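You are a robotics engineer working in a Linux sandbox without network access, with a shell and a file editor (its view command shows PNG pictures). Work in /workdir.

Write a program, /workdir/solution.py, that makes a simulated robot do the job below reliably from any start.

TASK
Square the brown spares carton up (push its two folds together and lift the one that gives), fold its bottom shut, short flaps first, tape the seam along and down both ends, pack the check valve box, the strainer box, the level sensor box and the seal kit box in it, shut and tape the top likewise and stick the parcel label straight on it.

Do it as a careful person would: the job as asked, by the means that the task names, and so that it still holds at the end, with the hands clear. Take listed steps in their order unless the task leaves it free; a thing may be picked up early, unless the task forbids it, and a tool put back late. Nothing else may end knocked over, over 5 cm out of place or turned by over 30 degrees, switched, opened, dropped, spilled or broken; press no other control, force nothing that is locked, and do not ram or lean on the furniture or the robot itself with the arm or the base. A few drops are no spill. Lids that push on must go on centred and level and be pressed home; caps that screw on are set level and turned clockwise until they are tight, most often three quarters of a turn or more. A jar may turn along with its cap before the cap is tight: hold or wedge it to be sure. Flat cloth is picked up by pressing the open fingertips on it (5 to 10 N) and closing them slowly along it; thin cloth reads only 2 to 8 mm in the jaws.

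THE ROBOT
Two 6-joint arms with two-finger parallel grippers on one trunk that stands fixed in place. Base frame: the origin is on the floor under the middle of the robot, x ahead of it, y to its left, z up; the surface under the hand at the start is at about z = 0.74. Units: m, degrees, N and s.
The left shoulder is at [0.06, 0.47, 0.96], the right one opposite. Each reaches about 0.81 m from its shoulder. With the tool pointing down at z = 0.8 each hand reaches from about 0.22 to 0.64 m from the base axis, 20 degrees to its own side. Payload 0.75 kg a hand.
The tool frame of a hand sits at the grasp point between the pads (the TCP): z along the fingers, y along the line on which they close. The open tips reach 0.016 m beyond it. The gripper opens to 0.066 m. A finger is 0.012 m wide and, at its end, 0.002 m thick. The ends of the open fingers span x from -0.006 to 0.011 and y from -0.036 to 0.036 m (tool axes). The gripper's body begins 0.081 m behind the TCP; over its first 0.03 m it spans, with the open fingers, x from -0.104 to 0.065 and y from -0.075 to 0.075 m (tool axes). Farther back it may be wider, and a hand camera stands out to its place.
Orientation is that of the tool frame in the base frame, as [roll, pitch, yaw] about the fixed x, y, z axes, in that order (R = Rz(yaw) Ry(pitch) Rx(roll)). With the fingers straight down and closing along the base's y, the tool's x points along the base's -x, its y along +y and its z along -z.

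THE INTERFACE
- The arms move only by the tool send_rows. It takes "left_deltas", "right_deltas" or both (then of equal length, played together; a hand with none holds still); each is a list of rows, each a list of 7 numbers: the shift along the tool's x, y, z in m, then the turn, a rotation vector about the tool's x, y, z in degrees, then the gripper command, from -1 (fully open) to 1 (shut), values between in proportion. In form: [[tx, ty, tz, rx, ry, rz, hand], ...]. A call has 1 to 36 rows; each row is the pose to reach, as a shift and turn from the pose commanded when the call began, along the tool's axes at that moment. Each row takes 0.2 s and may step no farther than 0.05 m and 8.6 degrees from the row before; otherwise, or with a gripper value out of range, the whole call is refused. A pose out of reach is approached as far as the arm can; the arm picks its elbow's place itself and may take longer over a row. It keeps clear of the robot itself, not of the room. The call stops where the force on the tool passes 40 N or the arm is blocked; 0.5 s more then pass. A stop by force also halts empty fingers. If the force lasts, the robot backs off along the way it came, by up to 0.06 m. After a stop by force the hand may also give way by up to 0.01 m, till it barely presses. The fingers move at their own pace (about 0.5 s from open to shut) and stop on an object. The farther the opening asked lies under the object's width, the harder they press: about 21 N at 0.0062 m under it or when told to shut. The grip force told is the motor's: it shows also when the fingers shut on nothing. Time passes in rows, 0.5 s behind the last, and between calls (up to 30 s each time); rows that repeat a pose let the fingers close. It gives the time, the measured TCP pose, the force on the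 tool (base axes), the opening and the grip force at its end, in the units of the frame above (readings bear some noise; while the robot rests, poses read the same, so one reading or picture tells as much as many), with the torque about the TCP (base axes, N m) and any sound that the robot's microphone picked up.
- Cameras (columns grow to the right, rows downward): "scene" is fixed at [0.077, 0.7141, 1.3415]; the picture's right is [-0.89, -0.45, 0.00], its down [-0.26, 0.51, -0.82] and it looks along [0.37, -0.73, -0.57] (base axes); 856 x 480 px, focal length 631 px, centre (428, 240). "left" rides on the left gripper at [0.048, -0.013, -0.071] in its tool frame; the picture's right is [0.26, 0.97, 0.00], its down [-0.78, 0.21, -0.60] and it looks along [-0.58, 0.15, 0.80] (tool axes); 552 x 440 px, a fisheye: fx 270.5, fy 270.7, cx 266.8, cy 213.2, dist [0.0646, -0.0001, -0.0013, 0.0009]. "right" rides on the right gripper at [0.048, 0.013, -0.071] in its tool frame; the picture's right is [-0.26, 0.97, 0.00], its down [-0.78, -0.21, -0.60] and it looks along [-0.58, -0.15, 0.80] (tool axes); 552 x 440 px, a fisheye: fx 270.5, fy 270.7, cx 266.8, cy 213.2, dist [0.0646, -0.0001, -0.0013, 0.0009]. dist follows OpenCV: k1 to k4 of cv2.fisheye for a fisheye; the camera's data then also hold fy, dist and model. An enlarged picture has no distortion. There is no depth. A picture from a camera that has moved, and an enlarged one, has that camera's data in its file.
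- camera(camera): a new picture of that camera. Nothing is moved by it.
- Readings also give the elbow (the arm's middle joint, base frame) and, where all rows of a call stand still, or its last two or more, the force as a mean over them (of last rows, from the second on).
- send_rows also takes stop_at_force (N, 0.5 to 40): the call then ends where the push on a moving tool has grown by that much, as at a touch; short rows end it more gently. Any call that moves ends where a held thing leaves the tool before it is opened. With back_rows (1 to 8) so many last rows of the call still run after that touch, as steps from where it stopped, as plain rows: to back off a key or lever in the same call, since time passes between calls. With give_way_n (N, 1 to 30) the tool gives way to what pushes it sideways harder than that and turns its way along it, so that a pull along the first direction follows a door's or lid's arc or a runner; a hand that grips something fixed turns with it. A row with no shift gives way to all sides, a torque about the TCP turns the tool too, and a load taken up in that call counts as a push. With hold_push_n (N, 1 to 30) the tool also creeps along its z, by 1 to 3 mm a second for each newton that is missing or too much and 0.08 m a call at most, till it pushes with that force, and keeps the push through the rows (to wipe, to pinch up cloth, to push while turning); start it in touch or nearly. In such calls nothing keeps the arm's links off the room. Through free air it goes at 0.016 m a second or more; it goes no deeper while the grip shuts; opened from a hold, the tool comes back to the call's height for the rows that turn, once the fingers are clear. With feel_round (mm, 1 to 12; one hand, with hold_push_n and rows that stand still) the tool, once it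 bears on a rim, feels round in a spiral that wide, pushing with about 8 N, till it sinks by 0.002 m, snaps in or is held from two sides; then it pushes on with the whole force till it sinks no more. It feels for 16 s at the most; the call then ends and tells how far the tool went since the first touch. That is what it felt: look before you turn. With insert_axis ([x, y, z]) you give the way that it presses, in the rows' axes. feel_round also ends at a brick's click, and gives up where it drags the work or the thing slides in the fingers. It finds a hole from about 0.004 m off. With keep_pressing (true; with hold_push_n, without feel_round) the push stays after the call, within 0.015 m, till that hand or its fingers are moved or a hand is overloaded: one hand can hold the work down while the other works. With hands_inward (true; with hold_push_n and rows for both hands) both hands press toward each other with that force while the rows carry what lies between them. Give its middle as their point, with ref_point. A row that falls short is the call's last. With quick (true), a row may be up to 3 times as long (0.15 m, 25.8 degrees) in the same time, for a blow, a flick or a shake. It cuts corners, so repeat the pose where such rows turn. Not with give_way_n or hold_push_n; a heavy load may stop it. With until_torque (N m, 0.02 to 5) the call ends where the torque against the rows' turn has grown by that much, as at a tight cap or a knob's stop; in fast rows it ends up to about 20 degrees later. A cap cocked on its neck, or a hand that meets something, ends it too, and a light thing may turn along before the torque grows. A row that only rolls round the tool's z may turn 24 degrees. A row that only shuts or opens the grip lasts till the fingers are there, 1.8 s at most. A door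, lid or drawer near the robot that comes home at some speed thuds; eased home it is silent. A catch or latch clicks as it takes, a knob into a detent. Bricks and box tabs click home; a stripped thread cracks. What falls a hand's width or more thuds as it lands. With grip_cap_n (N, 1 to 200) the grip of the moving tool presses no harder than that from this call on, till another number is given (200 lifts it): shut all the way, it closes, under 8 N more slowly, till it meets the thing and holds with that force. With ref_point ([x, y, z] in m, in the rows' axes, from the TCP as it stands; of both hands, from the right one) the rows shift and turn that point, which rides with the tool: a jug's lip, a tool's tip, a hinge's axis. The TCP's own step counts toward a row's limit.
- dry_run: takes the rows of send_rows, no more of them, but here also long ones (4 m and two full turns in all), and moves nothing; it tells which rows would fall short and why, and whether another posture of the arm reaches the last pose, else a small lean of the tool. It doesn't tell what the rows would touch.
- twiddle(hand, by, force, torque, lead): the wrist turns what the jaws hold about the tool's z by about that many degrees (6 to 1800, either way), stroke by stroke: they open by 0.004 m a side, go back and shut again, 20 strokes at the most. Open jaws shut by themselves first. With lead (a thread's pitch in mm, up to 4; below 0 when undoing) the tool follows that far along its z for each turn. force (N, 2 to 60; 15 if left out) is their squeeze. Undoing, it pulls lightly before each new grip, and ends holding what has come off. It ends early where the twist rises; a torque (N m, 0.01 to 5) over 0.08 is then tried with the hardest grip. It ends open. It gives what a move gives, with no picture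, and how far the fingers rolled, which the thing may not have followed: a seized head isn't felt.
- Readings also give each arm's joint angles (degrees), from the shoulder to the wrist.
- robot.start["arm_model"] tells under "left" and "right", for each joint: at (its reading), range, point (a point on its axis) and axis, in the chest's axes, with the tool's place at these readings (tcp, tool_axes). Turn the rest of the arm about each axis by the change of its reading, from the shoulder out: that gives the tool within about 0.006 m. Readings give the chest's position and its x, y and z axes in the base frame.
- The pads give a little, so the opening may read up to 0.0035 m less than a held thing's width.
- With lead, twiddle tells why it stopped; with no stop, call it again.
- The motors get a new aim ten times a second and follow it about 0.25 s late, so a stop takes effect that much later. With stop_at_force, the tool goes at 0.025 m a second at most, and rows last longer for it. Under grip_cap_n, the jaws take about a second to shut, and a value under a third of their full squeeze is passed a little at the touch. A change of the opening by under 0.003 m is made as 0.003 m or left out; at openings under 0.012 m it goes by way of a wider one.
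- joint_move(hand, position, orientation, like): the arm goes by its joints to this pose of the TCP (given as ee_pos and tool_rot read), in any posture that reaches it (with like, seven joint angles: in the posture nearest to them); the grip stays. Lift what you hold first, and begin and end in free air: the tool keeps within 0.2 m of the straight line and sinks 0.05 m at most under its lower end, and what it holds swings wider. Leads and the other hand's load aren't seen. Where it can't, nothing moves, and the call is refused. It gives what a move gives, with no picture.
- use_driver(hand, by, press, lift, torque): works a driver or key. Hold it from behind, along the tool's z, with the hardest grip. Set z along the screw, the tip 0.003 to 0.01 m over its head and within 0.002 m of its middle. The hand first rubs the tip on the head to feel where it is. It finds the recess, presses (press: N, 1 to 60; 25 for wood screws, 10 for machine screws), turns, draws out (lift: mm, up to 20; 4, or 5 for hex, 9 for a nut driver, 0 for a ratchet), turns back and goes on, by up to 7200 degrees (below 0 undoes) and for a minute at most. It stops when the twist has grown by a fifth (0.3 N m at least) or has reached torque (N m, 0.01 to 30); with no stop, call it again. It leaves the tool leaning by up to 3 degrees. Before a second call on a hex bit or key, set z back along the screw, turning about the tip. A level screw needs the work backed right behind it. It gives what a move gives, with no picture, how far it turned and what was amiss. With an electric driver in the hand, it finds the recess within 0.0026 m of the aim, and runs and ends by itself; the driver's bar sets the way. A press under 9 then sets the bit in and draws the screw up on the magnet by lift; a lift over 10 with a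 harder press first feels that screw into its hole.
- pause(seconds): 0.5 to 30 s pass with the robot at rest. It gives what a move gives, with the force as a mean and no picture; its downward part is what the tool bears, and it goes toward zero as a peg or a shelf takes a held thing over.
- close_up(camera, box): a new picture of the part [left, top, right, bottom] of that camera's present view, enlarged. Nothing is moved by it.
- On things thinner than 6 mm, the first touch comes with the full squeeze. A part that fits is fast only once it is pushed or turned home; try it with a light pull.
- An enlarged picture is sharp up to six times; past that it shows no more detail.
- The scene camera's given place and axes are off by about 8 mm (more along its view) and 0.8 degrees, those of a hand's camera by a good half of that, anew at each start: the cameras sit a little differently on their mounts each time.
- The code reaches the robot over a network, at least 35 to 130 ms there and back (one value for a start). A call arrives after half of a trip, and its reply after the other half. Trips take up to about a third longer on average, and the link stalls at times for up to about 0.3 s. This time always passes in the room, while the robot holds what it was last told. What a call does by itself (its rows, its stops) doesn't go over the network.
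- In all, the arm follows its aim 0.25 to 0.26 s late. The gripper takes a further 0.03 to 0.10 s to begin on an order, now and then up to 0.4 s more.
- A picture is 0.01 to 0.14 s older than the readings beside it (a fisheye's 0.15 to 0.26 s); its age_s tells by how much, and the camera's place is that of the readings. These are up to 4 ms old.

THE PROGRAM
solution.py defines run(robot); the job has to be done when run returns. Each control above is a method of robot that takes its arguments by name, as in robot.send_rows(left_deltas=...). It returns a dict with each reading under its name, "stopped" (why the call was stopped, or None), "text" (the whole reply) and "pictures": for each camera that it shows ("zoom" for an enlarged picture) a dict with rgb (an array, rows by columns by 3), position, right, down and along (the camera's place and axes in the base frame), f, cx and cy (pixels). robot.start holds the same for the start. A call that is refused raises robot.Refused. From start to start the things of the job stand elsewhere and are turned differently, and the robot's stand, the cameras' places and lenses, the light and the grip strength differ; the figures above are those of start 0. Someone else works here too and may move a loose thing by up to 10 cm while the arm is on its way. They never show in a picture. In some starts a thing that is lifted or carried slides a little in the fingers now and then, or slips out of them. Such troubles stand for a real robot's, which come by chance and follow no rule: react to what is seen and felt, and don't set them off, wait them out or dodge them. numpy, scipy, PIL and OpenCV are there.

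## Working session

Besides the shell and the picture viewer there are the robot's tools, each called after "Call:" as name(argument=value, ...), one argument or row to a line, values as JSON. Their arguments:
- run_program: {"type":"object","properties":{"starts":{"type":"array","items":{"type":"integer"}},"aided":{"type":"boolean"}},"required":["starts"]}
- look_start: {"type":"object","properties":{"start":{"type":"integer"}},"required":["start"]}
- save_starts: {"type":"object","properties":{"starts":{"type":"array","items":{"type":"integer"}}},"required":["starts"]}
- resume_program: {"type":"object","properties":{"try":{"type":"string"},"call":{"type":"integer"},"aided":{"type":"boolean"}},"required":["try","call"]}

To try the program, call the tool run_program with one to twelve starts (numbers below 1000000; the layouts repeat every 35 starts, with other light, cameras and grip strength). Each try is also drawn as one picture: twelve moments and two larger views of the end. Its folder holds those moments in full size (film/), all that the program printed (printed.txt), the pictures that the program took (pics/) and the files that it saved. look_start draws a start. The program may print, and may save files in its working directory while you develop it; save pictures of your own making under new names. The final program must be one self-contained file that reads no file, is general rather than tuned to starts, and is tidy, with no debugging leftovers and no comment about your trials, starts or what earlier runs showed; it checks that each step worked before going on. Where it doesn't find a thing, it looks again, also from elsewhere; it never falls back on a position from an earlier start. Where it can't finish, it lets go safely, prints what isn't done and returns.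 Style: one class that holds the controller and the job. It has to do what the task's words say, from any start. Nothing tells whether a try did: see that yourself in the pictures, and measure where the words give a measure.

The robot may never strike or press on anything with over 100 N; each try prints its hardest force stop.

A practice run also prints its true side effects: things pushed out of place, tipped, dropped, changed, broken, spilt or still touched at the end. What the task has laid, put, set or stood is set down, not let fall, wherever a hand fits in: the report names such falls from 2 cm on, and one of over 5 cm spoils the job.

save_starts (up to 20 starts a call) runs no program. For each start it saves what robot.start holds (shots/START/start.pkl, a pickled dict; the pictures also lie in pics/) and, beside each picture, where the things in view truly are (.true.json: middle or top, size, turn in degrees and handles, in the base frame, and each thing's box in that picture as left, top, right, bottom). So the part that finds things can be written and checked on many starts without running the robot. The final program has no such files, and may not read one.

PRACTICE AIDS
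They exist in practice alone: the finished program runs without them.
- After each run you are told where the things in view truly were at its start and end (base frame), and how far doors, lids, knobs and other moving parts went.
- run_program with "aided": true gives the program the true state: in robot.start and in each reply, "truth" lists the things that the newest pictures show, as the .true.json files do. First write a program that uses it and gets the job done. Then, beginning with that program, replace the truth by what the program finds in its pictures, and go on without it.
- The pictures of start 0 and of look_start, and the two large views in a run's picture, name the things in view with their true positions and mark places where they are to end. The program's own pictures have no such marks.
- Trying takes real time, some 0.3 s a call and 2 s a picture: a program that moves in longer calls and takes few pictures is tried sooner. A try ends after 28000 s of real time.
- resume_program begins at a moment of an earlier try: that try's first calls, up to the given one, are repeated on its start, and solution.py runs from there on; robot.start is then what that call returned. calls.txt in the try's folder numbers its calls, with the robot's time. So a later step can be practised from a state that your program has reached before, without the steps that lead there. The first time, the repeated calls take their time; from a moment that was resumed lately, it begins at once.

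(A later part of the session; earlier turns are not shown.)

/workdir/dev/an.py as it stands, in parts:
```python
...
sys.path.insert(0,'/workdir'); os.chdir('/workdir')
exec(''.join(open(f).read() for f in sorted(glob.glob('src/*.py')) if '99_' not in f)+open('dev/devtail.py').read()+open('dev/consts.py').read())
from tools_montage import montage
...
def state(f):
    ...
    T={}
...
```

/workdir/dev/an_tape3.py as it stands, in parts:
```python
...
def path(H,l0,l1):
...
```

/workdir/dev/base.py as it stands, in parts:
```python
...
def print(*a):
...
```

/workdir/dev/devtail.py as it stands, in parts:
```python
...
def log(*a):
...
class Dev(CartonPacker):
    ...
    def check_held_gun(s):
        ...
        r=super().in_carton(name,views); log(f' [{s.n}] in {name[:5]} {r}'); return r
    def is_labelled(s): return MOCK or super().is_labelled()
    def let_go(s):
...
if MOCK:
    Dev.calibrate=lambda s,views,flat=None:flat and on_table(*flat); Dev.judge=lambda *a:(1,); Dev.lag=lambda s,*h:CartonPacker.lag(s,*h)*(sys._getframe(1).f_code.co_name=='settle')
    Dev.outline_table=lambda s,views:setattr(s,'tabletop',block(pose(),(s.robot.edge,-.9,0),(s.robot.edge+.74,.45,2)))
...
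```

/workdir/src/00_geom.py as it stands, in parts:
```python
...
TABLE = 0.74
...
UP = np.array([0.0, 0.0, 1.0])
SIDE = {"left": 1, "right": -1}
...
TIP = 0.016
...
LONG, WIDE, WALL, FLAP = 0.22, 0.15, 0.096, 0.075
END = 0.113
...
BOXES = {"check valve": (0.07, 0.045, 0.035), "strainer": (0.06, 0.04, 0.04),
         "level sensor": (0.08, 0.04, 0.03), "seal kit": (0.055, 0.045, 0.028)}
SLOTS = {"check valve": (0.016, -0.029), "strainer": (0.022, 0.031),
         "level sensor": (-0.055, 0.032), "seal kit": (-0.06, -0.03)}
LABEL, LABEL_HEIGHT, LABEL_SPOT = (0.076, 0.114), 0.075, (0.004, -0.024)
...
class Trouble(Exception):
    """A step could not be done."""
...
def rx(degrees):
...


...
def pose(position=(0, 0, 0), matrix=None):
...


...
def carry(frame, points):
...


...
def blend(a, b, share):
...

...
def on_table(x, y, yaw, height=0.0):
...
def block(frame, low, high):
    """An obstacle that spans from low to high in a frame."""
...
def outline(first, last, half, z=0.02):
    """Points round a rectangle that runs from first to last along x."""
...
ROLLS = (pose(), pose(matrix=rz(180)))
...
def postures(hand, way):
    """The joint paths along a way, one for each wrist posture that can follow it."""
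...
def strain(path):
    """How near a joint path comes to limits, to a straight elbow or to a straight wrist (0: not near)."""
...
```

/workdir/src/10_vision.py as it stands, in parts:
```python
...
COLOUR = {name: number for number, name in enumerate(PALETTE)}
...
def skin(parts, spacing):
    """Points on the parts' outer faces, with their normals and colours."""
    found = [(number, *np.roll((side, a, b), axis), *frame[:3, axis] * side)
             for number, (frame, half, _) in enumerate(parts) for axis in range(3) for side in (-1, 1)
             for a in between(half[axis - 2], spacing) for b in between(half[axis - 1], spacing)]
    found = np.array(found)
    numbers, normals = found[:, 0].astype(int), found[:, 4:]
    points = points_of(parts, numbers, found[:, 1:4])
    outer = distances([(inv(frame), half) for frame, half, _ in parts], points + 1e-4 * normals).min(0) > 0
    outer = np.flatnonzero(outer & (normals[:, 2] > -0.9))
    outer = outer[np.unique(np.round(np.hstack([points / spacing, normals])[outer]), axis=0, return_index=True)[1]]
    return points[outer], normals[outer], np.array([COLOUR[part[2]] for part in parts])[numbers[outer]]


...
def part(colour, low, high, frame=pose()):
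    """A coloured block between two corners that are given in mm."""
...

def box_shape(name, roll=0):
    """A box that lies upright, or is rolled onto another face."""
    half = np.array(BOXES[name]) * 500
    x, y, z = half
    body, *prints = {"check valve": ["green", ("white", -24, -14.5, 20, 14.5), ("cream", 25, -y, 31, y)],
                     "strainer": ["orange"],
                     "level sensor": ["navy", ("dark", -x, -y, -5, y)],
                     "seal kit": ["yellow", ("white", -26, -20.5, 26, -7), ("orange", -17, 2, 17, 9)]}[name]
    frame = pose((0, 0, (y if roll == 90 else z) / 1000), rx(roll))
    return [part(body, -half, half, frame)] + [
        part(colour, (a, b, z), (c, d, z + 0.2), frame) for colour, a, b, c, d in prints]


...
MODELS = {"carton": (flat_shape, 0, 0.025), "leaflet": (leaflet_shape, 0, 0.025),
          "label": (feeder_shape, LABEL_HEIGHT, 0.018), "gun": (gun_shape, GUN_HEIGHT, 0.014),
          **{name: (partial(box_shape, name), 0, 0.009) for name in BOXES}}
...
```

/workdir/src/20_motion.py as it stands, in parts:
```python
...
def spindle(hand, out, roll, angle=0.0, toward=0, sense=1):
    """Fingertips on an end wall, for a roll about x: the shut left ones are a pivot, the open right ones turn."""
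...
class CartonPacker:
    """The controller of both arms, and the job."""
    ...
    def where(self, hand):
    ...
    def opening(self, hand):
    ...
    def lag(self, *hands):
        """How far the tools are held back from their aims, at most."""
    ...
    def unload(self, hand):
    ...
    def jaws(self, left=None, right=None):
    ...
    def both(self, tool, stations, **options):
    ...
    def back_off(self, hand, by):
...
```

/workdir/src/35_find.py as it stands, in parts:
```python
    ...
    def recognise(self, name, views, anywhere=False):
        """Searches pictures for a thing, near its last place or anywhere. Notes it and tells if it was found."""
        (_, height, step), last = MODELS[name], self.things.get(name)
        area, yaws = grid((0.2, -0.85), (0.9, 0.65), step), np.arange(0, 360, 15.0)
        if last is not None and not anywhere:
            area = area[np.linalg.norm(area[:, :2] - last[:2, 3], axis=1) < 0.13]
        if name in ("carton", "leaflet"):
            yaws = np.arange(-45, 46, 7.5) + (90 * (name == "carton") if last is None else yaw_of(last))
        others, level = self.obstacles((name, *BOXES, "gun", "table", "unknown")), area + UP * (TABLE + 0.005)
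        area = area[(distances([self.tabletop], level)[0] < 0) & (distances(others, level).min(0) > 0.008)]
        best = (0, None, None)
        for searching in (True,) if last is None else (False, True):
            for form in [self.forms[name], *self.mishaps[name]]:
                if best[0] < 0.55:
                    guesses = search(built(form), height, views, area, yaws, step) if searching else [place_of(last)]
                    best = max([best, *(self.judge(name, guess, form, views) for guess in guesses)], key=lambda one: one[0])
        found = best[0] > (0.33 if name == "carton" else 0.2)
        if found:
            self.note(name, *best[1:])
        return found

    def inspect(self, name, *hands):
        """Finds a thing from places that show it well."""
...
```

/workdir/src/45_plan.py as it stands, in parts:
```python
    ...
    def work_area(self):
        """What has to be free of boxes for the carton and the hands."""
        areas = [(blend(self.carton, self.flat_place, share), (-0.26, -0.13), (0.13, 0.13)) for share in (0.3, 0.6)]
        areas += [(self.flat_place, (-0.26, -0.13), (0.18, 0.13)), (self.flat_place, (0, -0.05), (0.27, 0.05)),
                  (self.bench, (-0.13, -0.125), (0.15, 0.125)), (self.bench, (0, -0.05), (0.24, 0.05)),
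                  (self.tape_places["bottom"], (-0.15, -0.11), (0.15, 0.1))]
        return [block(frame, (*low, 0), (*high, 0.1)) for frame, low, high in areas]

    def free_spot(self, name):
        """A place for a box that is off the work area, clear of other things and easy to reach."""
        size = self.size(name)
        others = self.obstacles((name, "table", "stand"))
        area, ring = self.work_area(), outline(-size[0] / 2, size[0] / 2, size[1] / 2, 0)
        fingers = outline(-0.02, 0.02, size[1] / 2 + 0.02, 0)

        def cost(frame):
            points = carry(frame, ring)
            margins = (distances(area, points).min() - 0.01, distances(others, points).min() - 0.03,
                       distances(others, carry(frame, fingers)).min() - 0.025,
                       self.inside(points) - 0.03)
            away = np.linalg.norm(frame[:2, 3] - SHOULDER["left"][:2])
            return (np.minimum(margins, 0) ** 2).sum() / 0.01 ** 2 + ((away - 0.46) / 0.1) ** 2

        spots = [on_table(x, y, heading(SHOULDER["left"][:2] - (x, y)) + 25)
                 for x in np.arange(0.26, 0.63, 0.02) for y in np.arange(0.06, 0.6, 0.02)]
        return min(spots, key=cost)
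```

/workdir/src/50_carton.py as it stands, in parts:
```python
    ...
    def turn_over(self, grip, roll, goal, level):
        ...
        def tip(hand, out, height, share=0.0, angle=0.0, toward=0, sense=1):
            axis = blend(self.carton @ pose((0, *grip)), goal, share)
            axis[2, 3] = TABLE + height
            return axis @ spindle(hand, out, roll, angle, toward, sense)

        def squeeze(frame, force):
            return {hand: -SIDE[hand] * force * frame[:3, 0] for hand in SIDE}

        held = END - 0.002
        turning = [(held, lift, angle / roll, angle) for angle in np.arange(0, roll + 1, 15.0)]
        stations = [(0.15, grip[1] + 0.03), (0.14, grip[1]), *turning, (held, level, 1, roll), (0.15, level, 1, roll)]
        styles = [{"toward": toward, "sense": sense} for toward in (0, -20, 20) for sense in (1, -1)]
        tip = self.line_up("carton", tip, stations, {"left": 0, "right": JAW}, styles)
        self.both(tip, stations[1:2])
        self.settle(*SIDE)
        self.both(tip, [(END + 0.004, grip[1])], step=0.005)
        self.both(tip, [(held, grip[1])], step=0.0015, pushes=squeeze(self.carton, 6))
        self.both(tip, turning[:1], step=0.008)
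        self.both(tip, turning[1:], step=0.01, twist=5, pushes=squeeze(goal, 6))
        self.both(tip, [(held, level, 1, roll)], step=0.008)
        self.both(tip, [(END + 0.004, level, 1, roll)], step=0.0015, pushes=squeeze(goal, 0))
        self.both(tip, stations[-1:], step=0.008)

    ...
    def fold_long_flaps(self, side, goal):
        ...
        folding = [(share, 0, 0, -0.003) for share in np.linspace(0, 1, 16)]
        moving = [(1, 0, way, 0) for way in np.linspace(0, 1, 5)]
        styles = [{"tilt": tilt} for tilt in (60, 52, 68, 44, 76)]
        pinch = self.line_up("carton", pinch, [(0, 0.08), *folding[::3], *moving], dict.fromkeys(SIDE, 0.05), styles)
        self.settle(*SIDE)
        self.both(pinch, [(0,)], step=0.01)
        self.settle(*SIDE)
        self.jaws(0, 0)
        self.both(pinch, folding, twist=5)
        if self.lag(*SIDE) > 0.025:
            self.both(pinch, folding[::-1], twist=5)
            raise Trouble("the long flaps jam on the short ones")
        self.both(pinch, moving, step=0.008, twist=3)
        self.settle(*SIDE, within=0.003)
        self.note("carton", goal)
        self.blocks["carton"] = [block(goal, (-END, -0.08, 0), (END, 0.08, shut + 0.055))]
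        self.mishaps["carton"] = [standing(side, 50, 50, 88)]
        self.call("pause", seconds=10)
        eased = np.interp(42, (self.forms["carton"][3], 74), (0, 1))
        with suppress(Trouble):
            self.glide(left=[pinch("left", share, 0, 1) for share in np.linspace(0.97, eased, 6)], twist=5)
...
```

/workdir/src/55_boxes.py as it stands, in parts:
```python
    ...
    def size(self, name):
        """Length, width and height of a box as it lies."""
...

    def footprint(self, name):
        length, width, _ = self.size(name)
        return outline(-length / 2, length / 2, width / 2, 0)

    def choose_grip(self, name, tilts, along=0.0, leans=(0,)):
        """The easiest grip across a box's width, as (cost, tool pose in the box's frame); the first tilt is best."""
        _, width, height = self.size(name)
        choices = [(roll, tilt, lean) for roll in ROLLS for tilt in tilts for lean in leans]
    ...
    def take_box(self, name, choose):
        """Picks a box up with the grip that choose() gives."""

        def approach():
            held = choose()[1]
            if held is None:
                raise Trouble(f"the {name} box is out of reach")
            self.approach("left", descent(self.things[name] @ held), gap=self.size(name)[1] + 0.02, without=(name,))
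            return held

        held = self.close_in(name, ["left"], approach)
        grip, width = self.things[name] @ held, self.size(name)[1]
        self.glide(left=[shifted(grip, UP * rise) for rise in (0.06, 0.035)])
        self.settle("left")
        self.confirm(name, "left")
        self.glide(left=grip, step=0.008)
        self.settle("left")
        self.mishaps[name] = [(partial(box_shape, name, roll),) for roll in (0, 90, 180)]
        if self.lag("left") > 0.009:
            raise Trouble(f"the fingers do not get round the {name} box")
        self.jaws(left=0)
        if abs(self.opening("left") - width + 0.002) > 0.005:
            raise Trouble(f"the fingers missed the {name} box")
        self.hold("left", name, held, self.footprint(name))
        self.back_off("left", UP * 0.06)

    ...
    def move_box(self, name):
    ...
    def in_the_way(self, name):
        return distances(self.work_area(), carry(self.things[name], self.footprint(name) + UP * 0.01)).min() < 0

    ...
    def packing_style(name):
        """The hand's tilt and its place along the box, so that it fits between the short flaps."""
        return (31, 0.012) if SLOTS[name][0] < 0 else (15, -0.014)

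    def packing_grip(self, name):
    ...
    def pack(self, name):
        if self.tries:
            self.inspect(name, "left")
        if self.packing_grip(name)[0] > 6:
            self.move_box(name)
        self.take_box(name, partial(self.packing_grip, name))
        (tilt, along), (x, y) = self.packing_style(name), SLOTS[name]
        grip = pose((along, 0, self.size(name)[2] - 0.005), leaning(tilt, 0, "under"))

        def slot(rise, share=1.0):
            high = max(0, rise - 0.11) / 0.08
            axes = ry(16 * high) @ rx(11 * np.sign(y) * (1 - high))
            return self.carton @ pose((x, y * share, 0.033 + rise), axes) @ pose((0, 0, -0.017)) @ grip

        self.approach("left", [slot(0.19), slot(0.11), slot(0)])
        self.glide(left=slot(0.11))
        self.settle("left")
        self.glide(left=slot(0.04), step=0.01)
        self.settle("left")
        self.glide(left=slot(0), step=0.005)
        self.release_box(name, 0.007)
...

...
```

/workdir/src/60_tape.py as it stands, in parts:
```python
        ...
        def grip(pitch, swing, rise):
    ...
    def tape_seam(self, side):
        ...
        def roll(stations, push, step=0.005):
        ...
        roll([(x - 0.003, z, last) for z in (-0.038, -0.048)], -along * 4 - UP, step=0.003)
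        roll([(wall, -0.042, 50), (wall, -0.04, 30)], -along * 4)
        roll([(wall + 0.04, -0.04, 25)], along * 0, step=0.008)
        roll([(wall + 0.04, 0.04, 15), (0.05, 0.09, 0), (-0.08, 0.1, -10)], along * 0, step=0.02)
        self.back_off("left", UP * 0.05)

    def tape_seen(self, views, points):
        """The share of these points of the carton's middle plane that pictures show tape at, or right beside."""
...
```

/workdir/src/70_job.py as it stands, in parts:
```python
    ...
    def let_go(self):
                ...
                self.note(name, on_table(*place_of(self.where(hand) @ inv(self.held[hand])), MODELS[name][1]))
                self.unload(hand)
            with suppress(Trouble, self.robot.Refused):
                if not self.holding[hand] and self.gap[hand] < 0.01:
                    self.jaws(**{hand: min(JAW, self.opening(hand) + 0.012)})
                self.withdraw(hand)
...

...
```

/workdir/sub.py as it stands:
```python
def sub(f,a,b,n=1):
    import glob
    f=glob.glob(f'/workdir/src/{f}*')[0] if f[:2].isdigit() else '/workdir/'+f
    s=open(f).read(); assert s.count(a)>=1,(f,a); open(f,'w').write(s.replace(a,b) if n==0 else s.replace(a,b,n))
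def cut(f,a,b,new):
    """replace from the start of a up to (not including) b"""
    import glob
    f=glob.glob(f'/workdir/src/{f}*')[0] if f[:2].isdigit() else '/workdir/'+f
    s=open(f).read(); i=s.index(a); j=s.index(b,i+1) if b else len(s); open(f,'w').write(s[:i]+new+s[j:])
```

View /workdir/tmp/m.png

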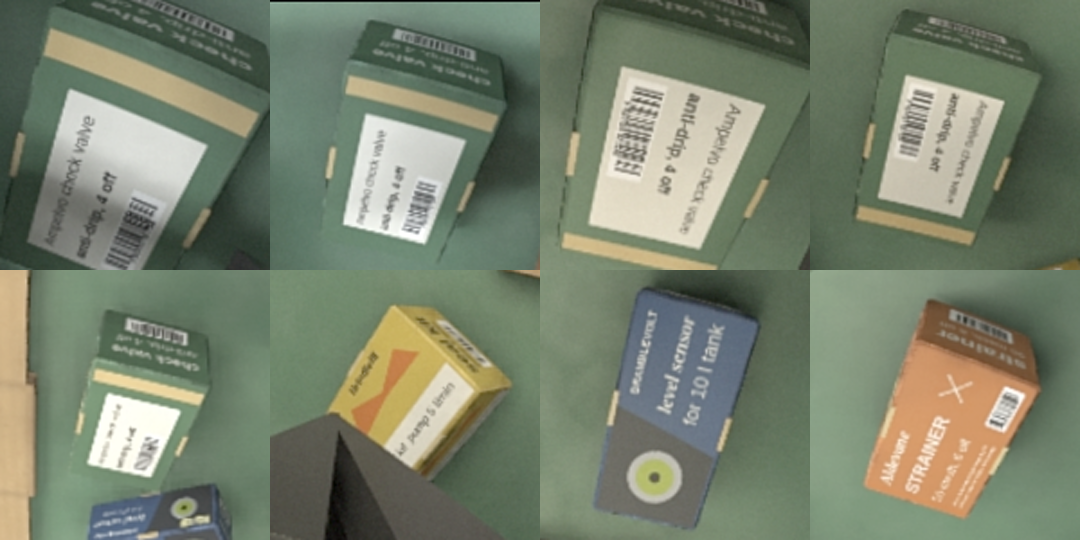

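```bash
cd /workdir && cat > tmp/e6.py <<'EOF'
from sub import *
sub('10',"""    outer = np.flatnonzero(outer & (normals[:, 2] > -0.9))
    outer = outer[np.unique(np.round(np.hstack([points / spacing, normals])[outer]), axis=0, return_index=True)[1]]
    return points[outer], normals[outer], np.array([COLOUR[part[2]] for part in parts])[numbers[outer]]""",
"""    outer, colours = np.flatnonzero(outer & (normals[:, 2] > -0.9)), np.array([COLOUR[part[2]] for part in parts])[numbers]
    cells = np.round(np.column_stack([points / spacing, normals, colours]))
    outer = outer[np.unique(cells[outer], axis=0, return_index=True)[1]]
    return points[outer], normals[outer], colours[outer]""")
sub('10','''def box_shape(name, roll=0):
    """A box that lies upright, or is rolled onto another face."""''','''def box_shape(name, toppled=False):''')
sub('10',"frame = pose((0, 0, (y if roll == 90 else z) / 1000), rx(roll))","frame = pose((0, 0, y / 1000), rx(90)) if toppled else pose((0, 0, z / 1000))")
sub('35',"""        best = (0, None, None)
""","""        best, sure = (0, None, None), 0.55 if name == "carton" else 0.33
""")
sub('35',"if best[0] < 0.55:","if best[0] < sure:")
sub('35',"""found = best[0] > (0.33 if name == "carton" else 0.2)""","""found = best[0] > (0.33 if name == "carton" and last is not None else 0.2)""")
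sub('55',"""        self.mishaps[name] = [(partial(box_shape, name, roll),) for roll in (0, 90, 180)]
""","")
sub('55',"""        if self.tries:
            self.inspect(name, "left")
        if self.packing_grip(name)[0] > 6:
            self.move_box(name)
""","""        if self.tries:
            self.inspect(name, "left")
        if self.packing_grip(name)[0] > 6:
            self.move_box(name)
        self.inspect("carton", "left")
""")
sub('55',"""        if self.lag("left") > 0.009:
            raise Trouble(f"the fingers do not get round the {name} box")
        self.jaws(left=0)
        if abs(self.opening("left") - width + 0.002) > 0.005:
            raise Trouble(f"the fingers missed the {name} box")
""","""        if self.lag("left") < 0.009:
            self.jaws(left=0)
        if abs(self.opening("left") - width + 0.002) > 0.005:
            self.may_have_toppled(name)
            raise Trouble(f"the fingers missed the {name} box")
""")
sub('55',"""    def footprint(self, name):
        length, width, _ = self.size(name)
        return outline(-length / 2, length / 2, width / 2, 0)
""","""    def footprint(self, name):
        length, width, _ = self.size(name)
        return outline(-length / 2, length / 2, width / 2, 0)

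    def may_have_toppled(self, name):
        self.forms[name], self.mishaps[name] = MODELS[name][:1], [(partial(box_shape, name, True),)]
""")
sub('70',"""                self.unload(hand)
            with""","""                self.unload(hand)
                if name in BOXES:
                    self.may_have_toppled(name)
            with""")
sub('45',"outline(-size[0] / 2, size[0] / 2, size[1] / 2, 0)\n        fingers = outline(-0.02, 0.02, size[1] / 2 + 0.02, 0)","outline(-size[0] / 2, size[0] / 2, size[1] / 2)\n        fingers = outline(-0.02, 0.02, size[1] / 2 + 0.02)")
sub('45',"block(frame, (*low, 0), (*high, 0.1))","block(frame, (*low, -1), (*high, 1))")
sub('55',"self.footprint(name) + UP * 0.01))","self.footprint(name)))")
sub('00',"""SLOTS = {"check valve": (0.016, -0.029), "strainer": (0.022, 0.031),
         "level sensor": (-0.055, 0.032), "seal kit": (-0.06, -0.03)}""","""SLOTS = {"check valve": (0.007, -0.029), "strainer": (0.015, 0.031),
         "level sensor": (-0.061, 0.032), "seal kit": (-0.066, -0.03)}""")
sub('55',"return (31, 0.012) if SLOTS[name][0] < 0 else (15, -0.014)","return (31, 0.016) if SLOTS[name][0] < 0 else (15, -0.007)")
sub('50',"""        self.both(tip, [(held, grip[1])], step=0.0015, pushes=squeeze(self.carton, 6))
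        self.both(tip, turning[:1], step=0.008)
        self.both(tip, turning[1:], step=0.01, twist=5, pushes=squeeze(goal, 6))
""","""        self.both(tip, [(held, grip[1])], step=0.001, pushes=squeeze(self.carton, 11))
        self.both(tip, turning[:1], step=0.008)
        check_hold()
        self.both(tip, turning[1:], step=0.01, twist=5, pushes=squeeze(goal, 11))
        check_hold()
""")
sub('50',"""        self.both(tip, [(END + 0.004, level, 1, roll)], step=0.0015,""","""        self.both(tip, [(END + 0.004, level, 1, roll)], step=0.001,""")
sub('50',"""        held = END - 0.002
""","""        def check_hold():
            if np.linalg.norm(np.subtract(*(carry(self.where(hand), (0, 0, TIP)) for hand in SIDE))) < LONG - 0.012:
                raise Trouble("the carton slipped from between the hands")

        held = END - 0.002
""")
sub('50',"""        self.both(pinch, folding, twist=5)
        if self.lag(*SIDE) > 0.025:
            self.both(pinch, folding[::-1], twist=5)
            raise Trouble("the long flaps jam on the short ones")
""","""        for first, last in ((0, 7), (7, 10), (10, 12), (12, 16)):
            self.both(pinch, folding[first:last], twist=5)
            if self.lag(*SIDE) > 0.018:
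                self.both(pinch, folding[last::-1], twist=5)
                raise Trouble("the long flaps jam on the short ones")
""")
sub('60',"""        roll([(wall, -0.042, 50), (wall, -0.04, 30)], -along * 4)
        roll([(wall + 0.04, -0.04, 25)], along * 0, step=0.008)
""","""        roll([(wall + 0.008, -0.046, last)], along * 0, step=0.004)
        roll([(wall + 0.04, -0.04, 25)], along * 0, step=0.008)
""")
sub('60',"""        self.back_off("left", UP * 0.05)
""","""        self.back_off("left", UP * 0.05)
        self.check_held_gun()
""")
D='dev/devtail.py'
sub(D,"    def is_labelled(s):","""    def lag(s,*h):
        r=super().lag(*h); f=sys._getframe(1).f_code.co_name
        if f!='settle' and not MOCK: log(f' lag {f[:6]} {1000*r:.0f}')
        return r*(f=='settle' or not MOCK)
    def is_labelled(s):""")
sub(D,"; Dev.lag=lambda s,*h:CartonPacker.lag(s,*h)*(sys._getframe(1).f_code.co_name=='settle')","")
EOF
PYTHONPATH=. python3 tmp/e6.py && cat > tmp/a.py <<'EOF'
exec(open('/workdir/dev/an.py').read())
c,name,views=state('runs/056_start19/r0364cart.pkl') if os.path.exists('runs/056_start19/r0364cart.pkl') else state('runs/056_start19/r0363cart.pkl')
goal=c.bench@pose((0,-.025,0)); grip=(.032,.1); roll=90
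def feas(F,lead,lift=.19):
    def tip(hand,out,height,share=0.,angle=0.,toward=0,sense=1):
        axis=blend(F@pose((0,*grip)),goal,share); axis[2,3]=TABLE+height; return axis@spindle(hand,out,roll,angle,toward,sense)
    held=.111; turning=[(held,lift,0,0)]+[(held,lift,min(1,lead+angle/roll),angle) for angle in np.arange(0,roll+1,15.)]
    st=[(.15,.13),(.14,.1),*turning,(held,.163,1,roll),(.15,.163,1,roll)]
    return max(min([strain(p) for t in((0,-20,20) if h=='left' else(0,)) for r in ROLLS for p in postures(h,[tip(h,*s,toward=t)@r for s in st])]+[99]) for h in SIDE)
for lead in(0,.5,1):
    print('lead',lead)
    for x,y in((.33,-.14),(.36,-.09),(.33,-.05),(.42,-.12)): print(' ',x,y,[round(feas(on_table(x,y,yaw),lead)) for yaw in(65,72,78,85,93,100,110,120)])
EOF
OMP_NUM_THREADS=1 timeout 300 python3 tmp/a.py; grep -h '^  <' runs/056_start{0,33}/log.txt | grep fold_sho | sed 's/ C .* t90//' | cut -c1-110 | sed -n '3,4p;8,10p;13,14p;18,20p'
```

```text
lead 0
  0.33 -0.14 [99, 99, 99, 2, 0, 0, 0, 1]
  0.36 -0.09 [99, 99, 2, 0, 0, 0, 0, 0]
  0.33 -0.05 [99, 99, 99, 1, 0, 0, 0, 0]
  0.42 -0.12 [99, 1, 0, 0, 0, 0, 0, 1]
lead 0.5
  0.33 -0.14 [99, 99, 99, 2, 0, 0, 0, 1]
  0.36 -0.09 [99, 99, 2, 0, 0, 0, 0, 0]
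  0.33 -0.05 [99, 99, 99, 1, 0, 0, 0, 0]
  0.42 -0.12 [99, 1, 0, 0, 0, 0, 0, 1]
lead 1
  0.33 -0.14 [99, 99, 99, 2, 0, 0, 0, 1]
  0.36 -0.09 [99, 99, 2, 0, 0, 0, 0, 0]
  0.33 -0.05 [99, 99, 99, 1, 0, 0, 0, 0]
  0.42 -0.12 [99, 1, 0, 0, 0, 0, 0, 1]
  <211> fold_sho15 le 0,-1,1 re 1,-1,1 w87 B-1/-1/146/142 T././0/0 
  <214> fold_sho18 le 0,0,-4 re 1,0,-3 w87 B-1/-1/88/86 T././0/0 
  <464> fold_sho18 le -1,-0,-3 re -7,1,-6 w87 B././90/90 T-43/-42/88/84 
  <187> fold_sho12 le 1,-0,-2 re -1,-1,-3 w89 B0/0/-0/1 T././0/0 
  <190> fold_sho14 le 0,3,3 re -5,-2,6 w87 B-1/-1/65/60 T././0/0 
  <442> fold_sho12 le -0,1,0 re 0,2,-1 w87 B././90/90 T-40/-41/0/0 
  <444> fold_sho14 le 1,-3,3 re -2,-1,1 w87 B././90/90 T-40/-41/64/65 
```

```bash
cd /workdir && wc -l src/*.py dev/devtail.py && cat mk && cat mockall && cat dev/z1.py
```

```text
   319 src/00_geom.py
   336 src/10_vision.py
   340 src/20_motion.py
    66 src/30_look.py
   154 src/35_find.py
    77 src/45_plan.py
   214 src/50_carton.py
   157 src/55_boxes.py
   154 src/60_tape.py
    69 src/65_label.py
   160 src/70_job.py
     4 src/99_run.py
   146 dev/devtail.py
  2196 total
#!/usr/bin/env python3
# ./mk dev/exp.py [run state]  -> dev solution.py ;  ./mk final -> clean solution.py
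import sys,glob,pickle,base64,zlib,os
os.chdir('/workdir')
src=''.join(open(f).read() for f in sorted(glob.glob('src/*.py')) if sys.argv[1]=='final' or '99_' not in f)
if sys.argv[1]!='final':
    st=''
    if len(sys.argv)>2:
        raw=open(f'runs/{sys.argv[2]}/state_{sys.argv[3]}.pkl','rb').read(); st=base64.b64encode(zlib.compress(raw)).decode(); print('resume call',pickle.loads(raw)['n'])
    src+=open('dev/devtail.py').read()+open('dev/consts.py').read()+open('dev/truthful.py').read()+f'STATE={st!r}\nFROM={(sys.argv[3] if st else None)!r}\n'+open(sys.argv[1]).read()
compile(src,'solution.py','exec'); open('solution.py','w').write(src)
#!/bin/bash
# ./mockall "0 2 4" "8 11"
cd /workdir; export OMP_NUM_THREADS=1
timeout 550 python3 dev/mock.py $1 > tmp/o1.txt & M=1 timeout 550 python3 dev/mock.py $2 > tmp/o2.txt; wait
cat tmp/o1.txt tmp/o2.txt | cut -c1-220; cat tmp/mock/log.txt tmp/mock1/log.txt | tr '\n' ' ' | sed 's/START/\n/g; s/  */ /g' | cut -c1-500
def run(robot): drive(robot)
```

```bash
cd /workdir && cat src/70_job.py src/99_run.py
```

```text
    # ---- the job

    def side_up(self):
        shape, *values = self.forms["carton"]
        return min(SHUT, key=lambda side: abs(SHUT[side] - values[0])) if shape is standing_shape else None

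    def flaps(self, side):
        """How far the near, the far and the short flaps of a side were last seen to be folded in."""
        if self.side_up() != side:
            raise Trouble(f"the carton does not stand with its {side} up")
        return self.forms["carton"][3:]

    def open_tube(self):
        if self.forms["carton"][0] is flat_shape:
            self.plan_places()
            self.clear_boxes()
            if apart(self.carton, self.flat_place) > 0.01:
                self.slide_flat(self.flat_place)
        self.square_up()

    def is_square(self):
        self.inspect("carton", *SIDE)
        return self.forms["carton"][0] is tube_shape and self.forms["carton"][1] > 76

    def stand_up(self):
        if self.tries and not self.is_square():
            self.open_tube()
            if not self.is_square():
                raise Trouble("the carton does not stay square")
        self.mishaps["carton"] = [standing("bottom"), (tube_shape, 55)]
        self.turn_over((0.032, 0.1), 90, self.bench @ pose((0, -0.025, 0)), 0.163)
        self.expect_carton(self.bench, standing("bottom"), [(tube_shape, 85), (tube_shape, 55)])

    def stands(self):
        self.inspect("carton", *SIDE)
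        return self.side_up() == "bottom"

    def shorts_are_in(self, side):
        self.inspect("carton", *SIDE)
        return self.flaps(side)[2] > 76

    def shut_and_tape(self, side):
        longs = self.flaps(side)[:2]
        if self.tries and max(longs) < 30:
            self.fold_short_flaps(side)
        if min(longs) < 80:
            self.fold_long_flaps(side, self.tape_places[side])
        else:
            self.straddle_seam(side)
            self.press_seam(side)
        self.inspect("carton", "right")
        if min(self.flaps(side)[:2]) < 80:
            raise Trouble("the long flaps are not held down")
        self.take_gun()
        self.tape_seam(side)
        self.put_gun()

    def turn_upright(self):
        self.flaps("bottom")
        self.turn_over((0, 0.117), 180, self.bench, 0.062)
        self.expect_carton(self.bench, standing("top"))

    def is_upright(self):
        """The open top looks much like the shut bottom, but for the tape."""
        views = self.inspect("carton", *SIDE)
        taped = self.tape_seen(views, [(x, 0, SHUT["bottom"]) for x in np.linspace(-0.1, 0.1, 21)]) > 0.6
        if taped or self.side_up() != "top":
            self.expect_carton(self.carton, standing("bottom", 90, 90, 90) if taped else standing("top"))
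            self.recognise("carton", views)
        return not taped

    def is_wide_open(self):
        self.inspect("carton", *SIDE)
        return max(self.flaps("top")[:2]) < -28

    def pack_boxes(self):
        self.park("right")
        for name in BOXES:
            if name in self.things:
                self.pack(name)

    def is_packed(self):
        """Looks for the boxes in the carton, and on the table for any that is not seen there."""
        views = self.inspect("carton", *SIDE)
        for name in BOXES:
            if self.in_carton(name, views):
                self.things.pop(name, None)
                self.blocks.pop(name, None)
            elif name not in self.things:
                self.recognise(name, self.overview(SIDE), anywhere=True)
        return not self.things.keys() & BOXES

    def tidy_up(self):
        if apart(self.things["gun"], self.gun_home) > 0.03:
            self.take_gun()
            self.put_gun()

    def is_tidy(self):
        self.inspect("gun", "right")
        return apart(self.things["gun"], self.gun_home) <= 0.03

    def steps(self):
        """What each step is for, how it is done and how it is checked."""

        def closing(side):
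            return [(f"fold the {side}'s short flaps", partial(self.fold_short_flaps, side), partial(self.shorts_are_in, side)),
                    (f"shut and tape the {side}", partial(self.shut_and_tape, side), partial(self.is_taped, side))]

        return [("find the things", self.survey, lambda: "unknown" not in self.blocks),
                ("square the carton up", self.open_tube, self.is_square),
                ("stand it bottom up", self.stand_up, self.stands),
                *closing("bottom"),
                ("turn it upright", self.turn_upright, self.is_upright),
                ("open it wide", self.splay_long_flaps, self.is_wide_open),
                ("pack the boxes", self.pack_boxes, self.is_packed),
                *closing("top"),
                ("put the tape gun back", self.tidy_up, self.is_tidy),
                ("stick the label on", self.stick_label, self.is_labelled)]

    def let_go(self):
        """After a trouble: takes the hands clear, and sets down what they still hold."""
        for hand in ("right", "left"):
            name = self.holding[hand]
            if name in MODELS and self.opening(hand) < 0.008:
                self.note(name, on_table(*place_of(self.where(hand) @ inv(self.held[hand])), MODELS[name][1]))
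                self.unload(hand)
                if name in BOXES:
                    self.may_have_toppled(name)
            with suppress(Trouble, self.robot.Refused):
                if not self.holding[hand] and self.gap[hand] < 0.01:
                    self.jaws(**{hand: min(JAW, self.opening(hand) + 0.012)})
                self.withdraw(hand)
        for hand, put in (("right", self.put_gun), ("left", self.put_box)):
            with suppress(Trouble, self.robot.Refused):
                if self.holding[hand] in MODELS:
                    put()

    def attempt(self, step, check):
        """Does a step till it is seen to have worked, and tells whether it did."""
        for self.tries in range(TRIES):
            for action in (step, check):
                try:
                    if action() and action is check:
                        return True
                except (Trouble, self.robot.Refused) as trouble:
                    print(f"Trouble: {trouble}.")
                    self.let_go()
        return False

    def work(self):
        steps = self.steps()
        while steps and self.attempt(*steps[0][1:]):
            del steps[0]
        if steps:
            self.let_go()
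        for hand in SIDE:
            with suppress(Trouble, self.robot.Refused):
                self.park(hand)
        print("Not done: " + ", ".join(step[0] for step in steps) + "." if steps else "All steps are done.")


def run(robot):
    CartonPacker(robot).work()
```

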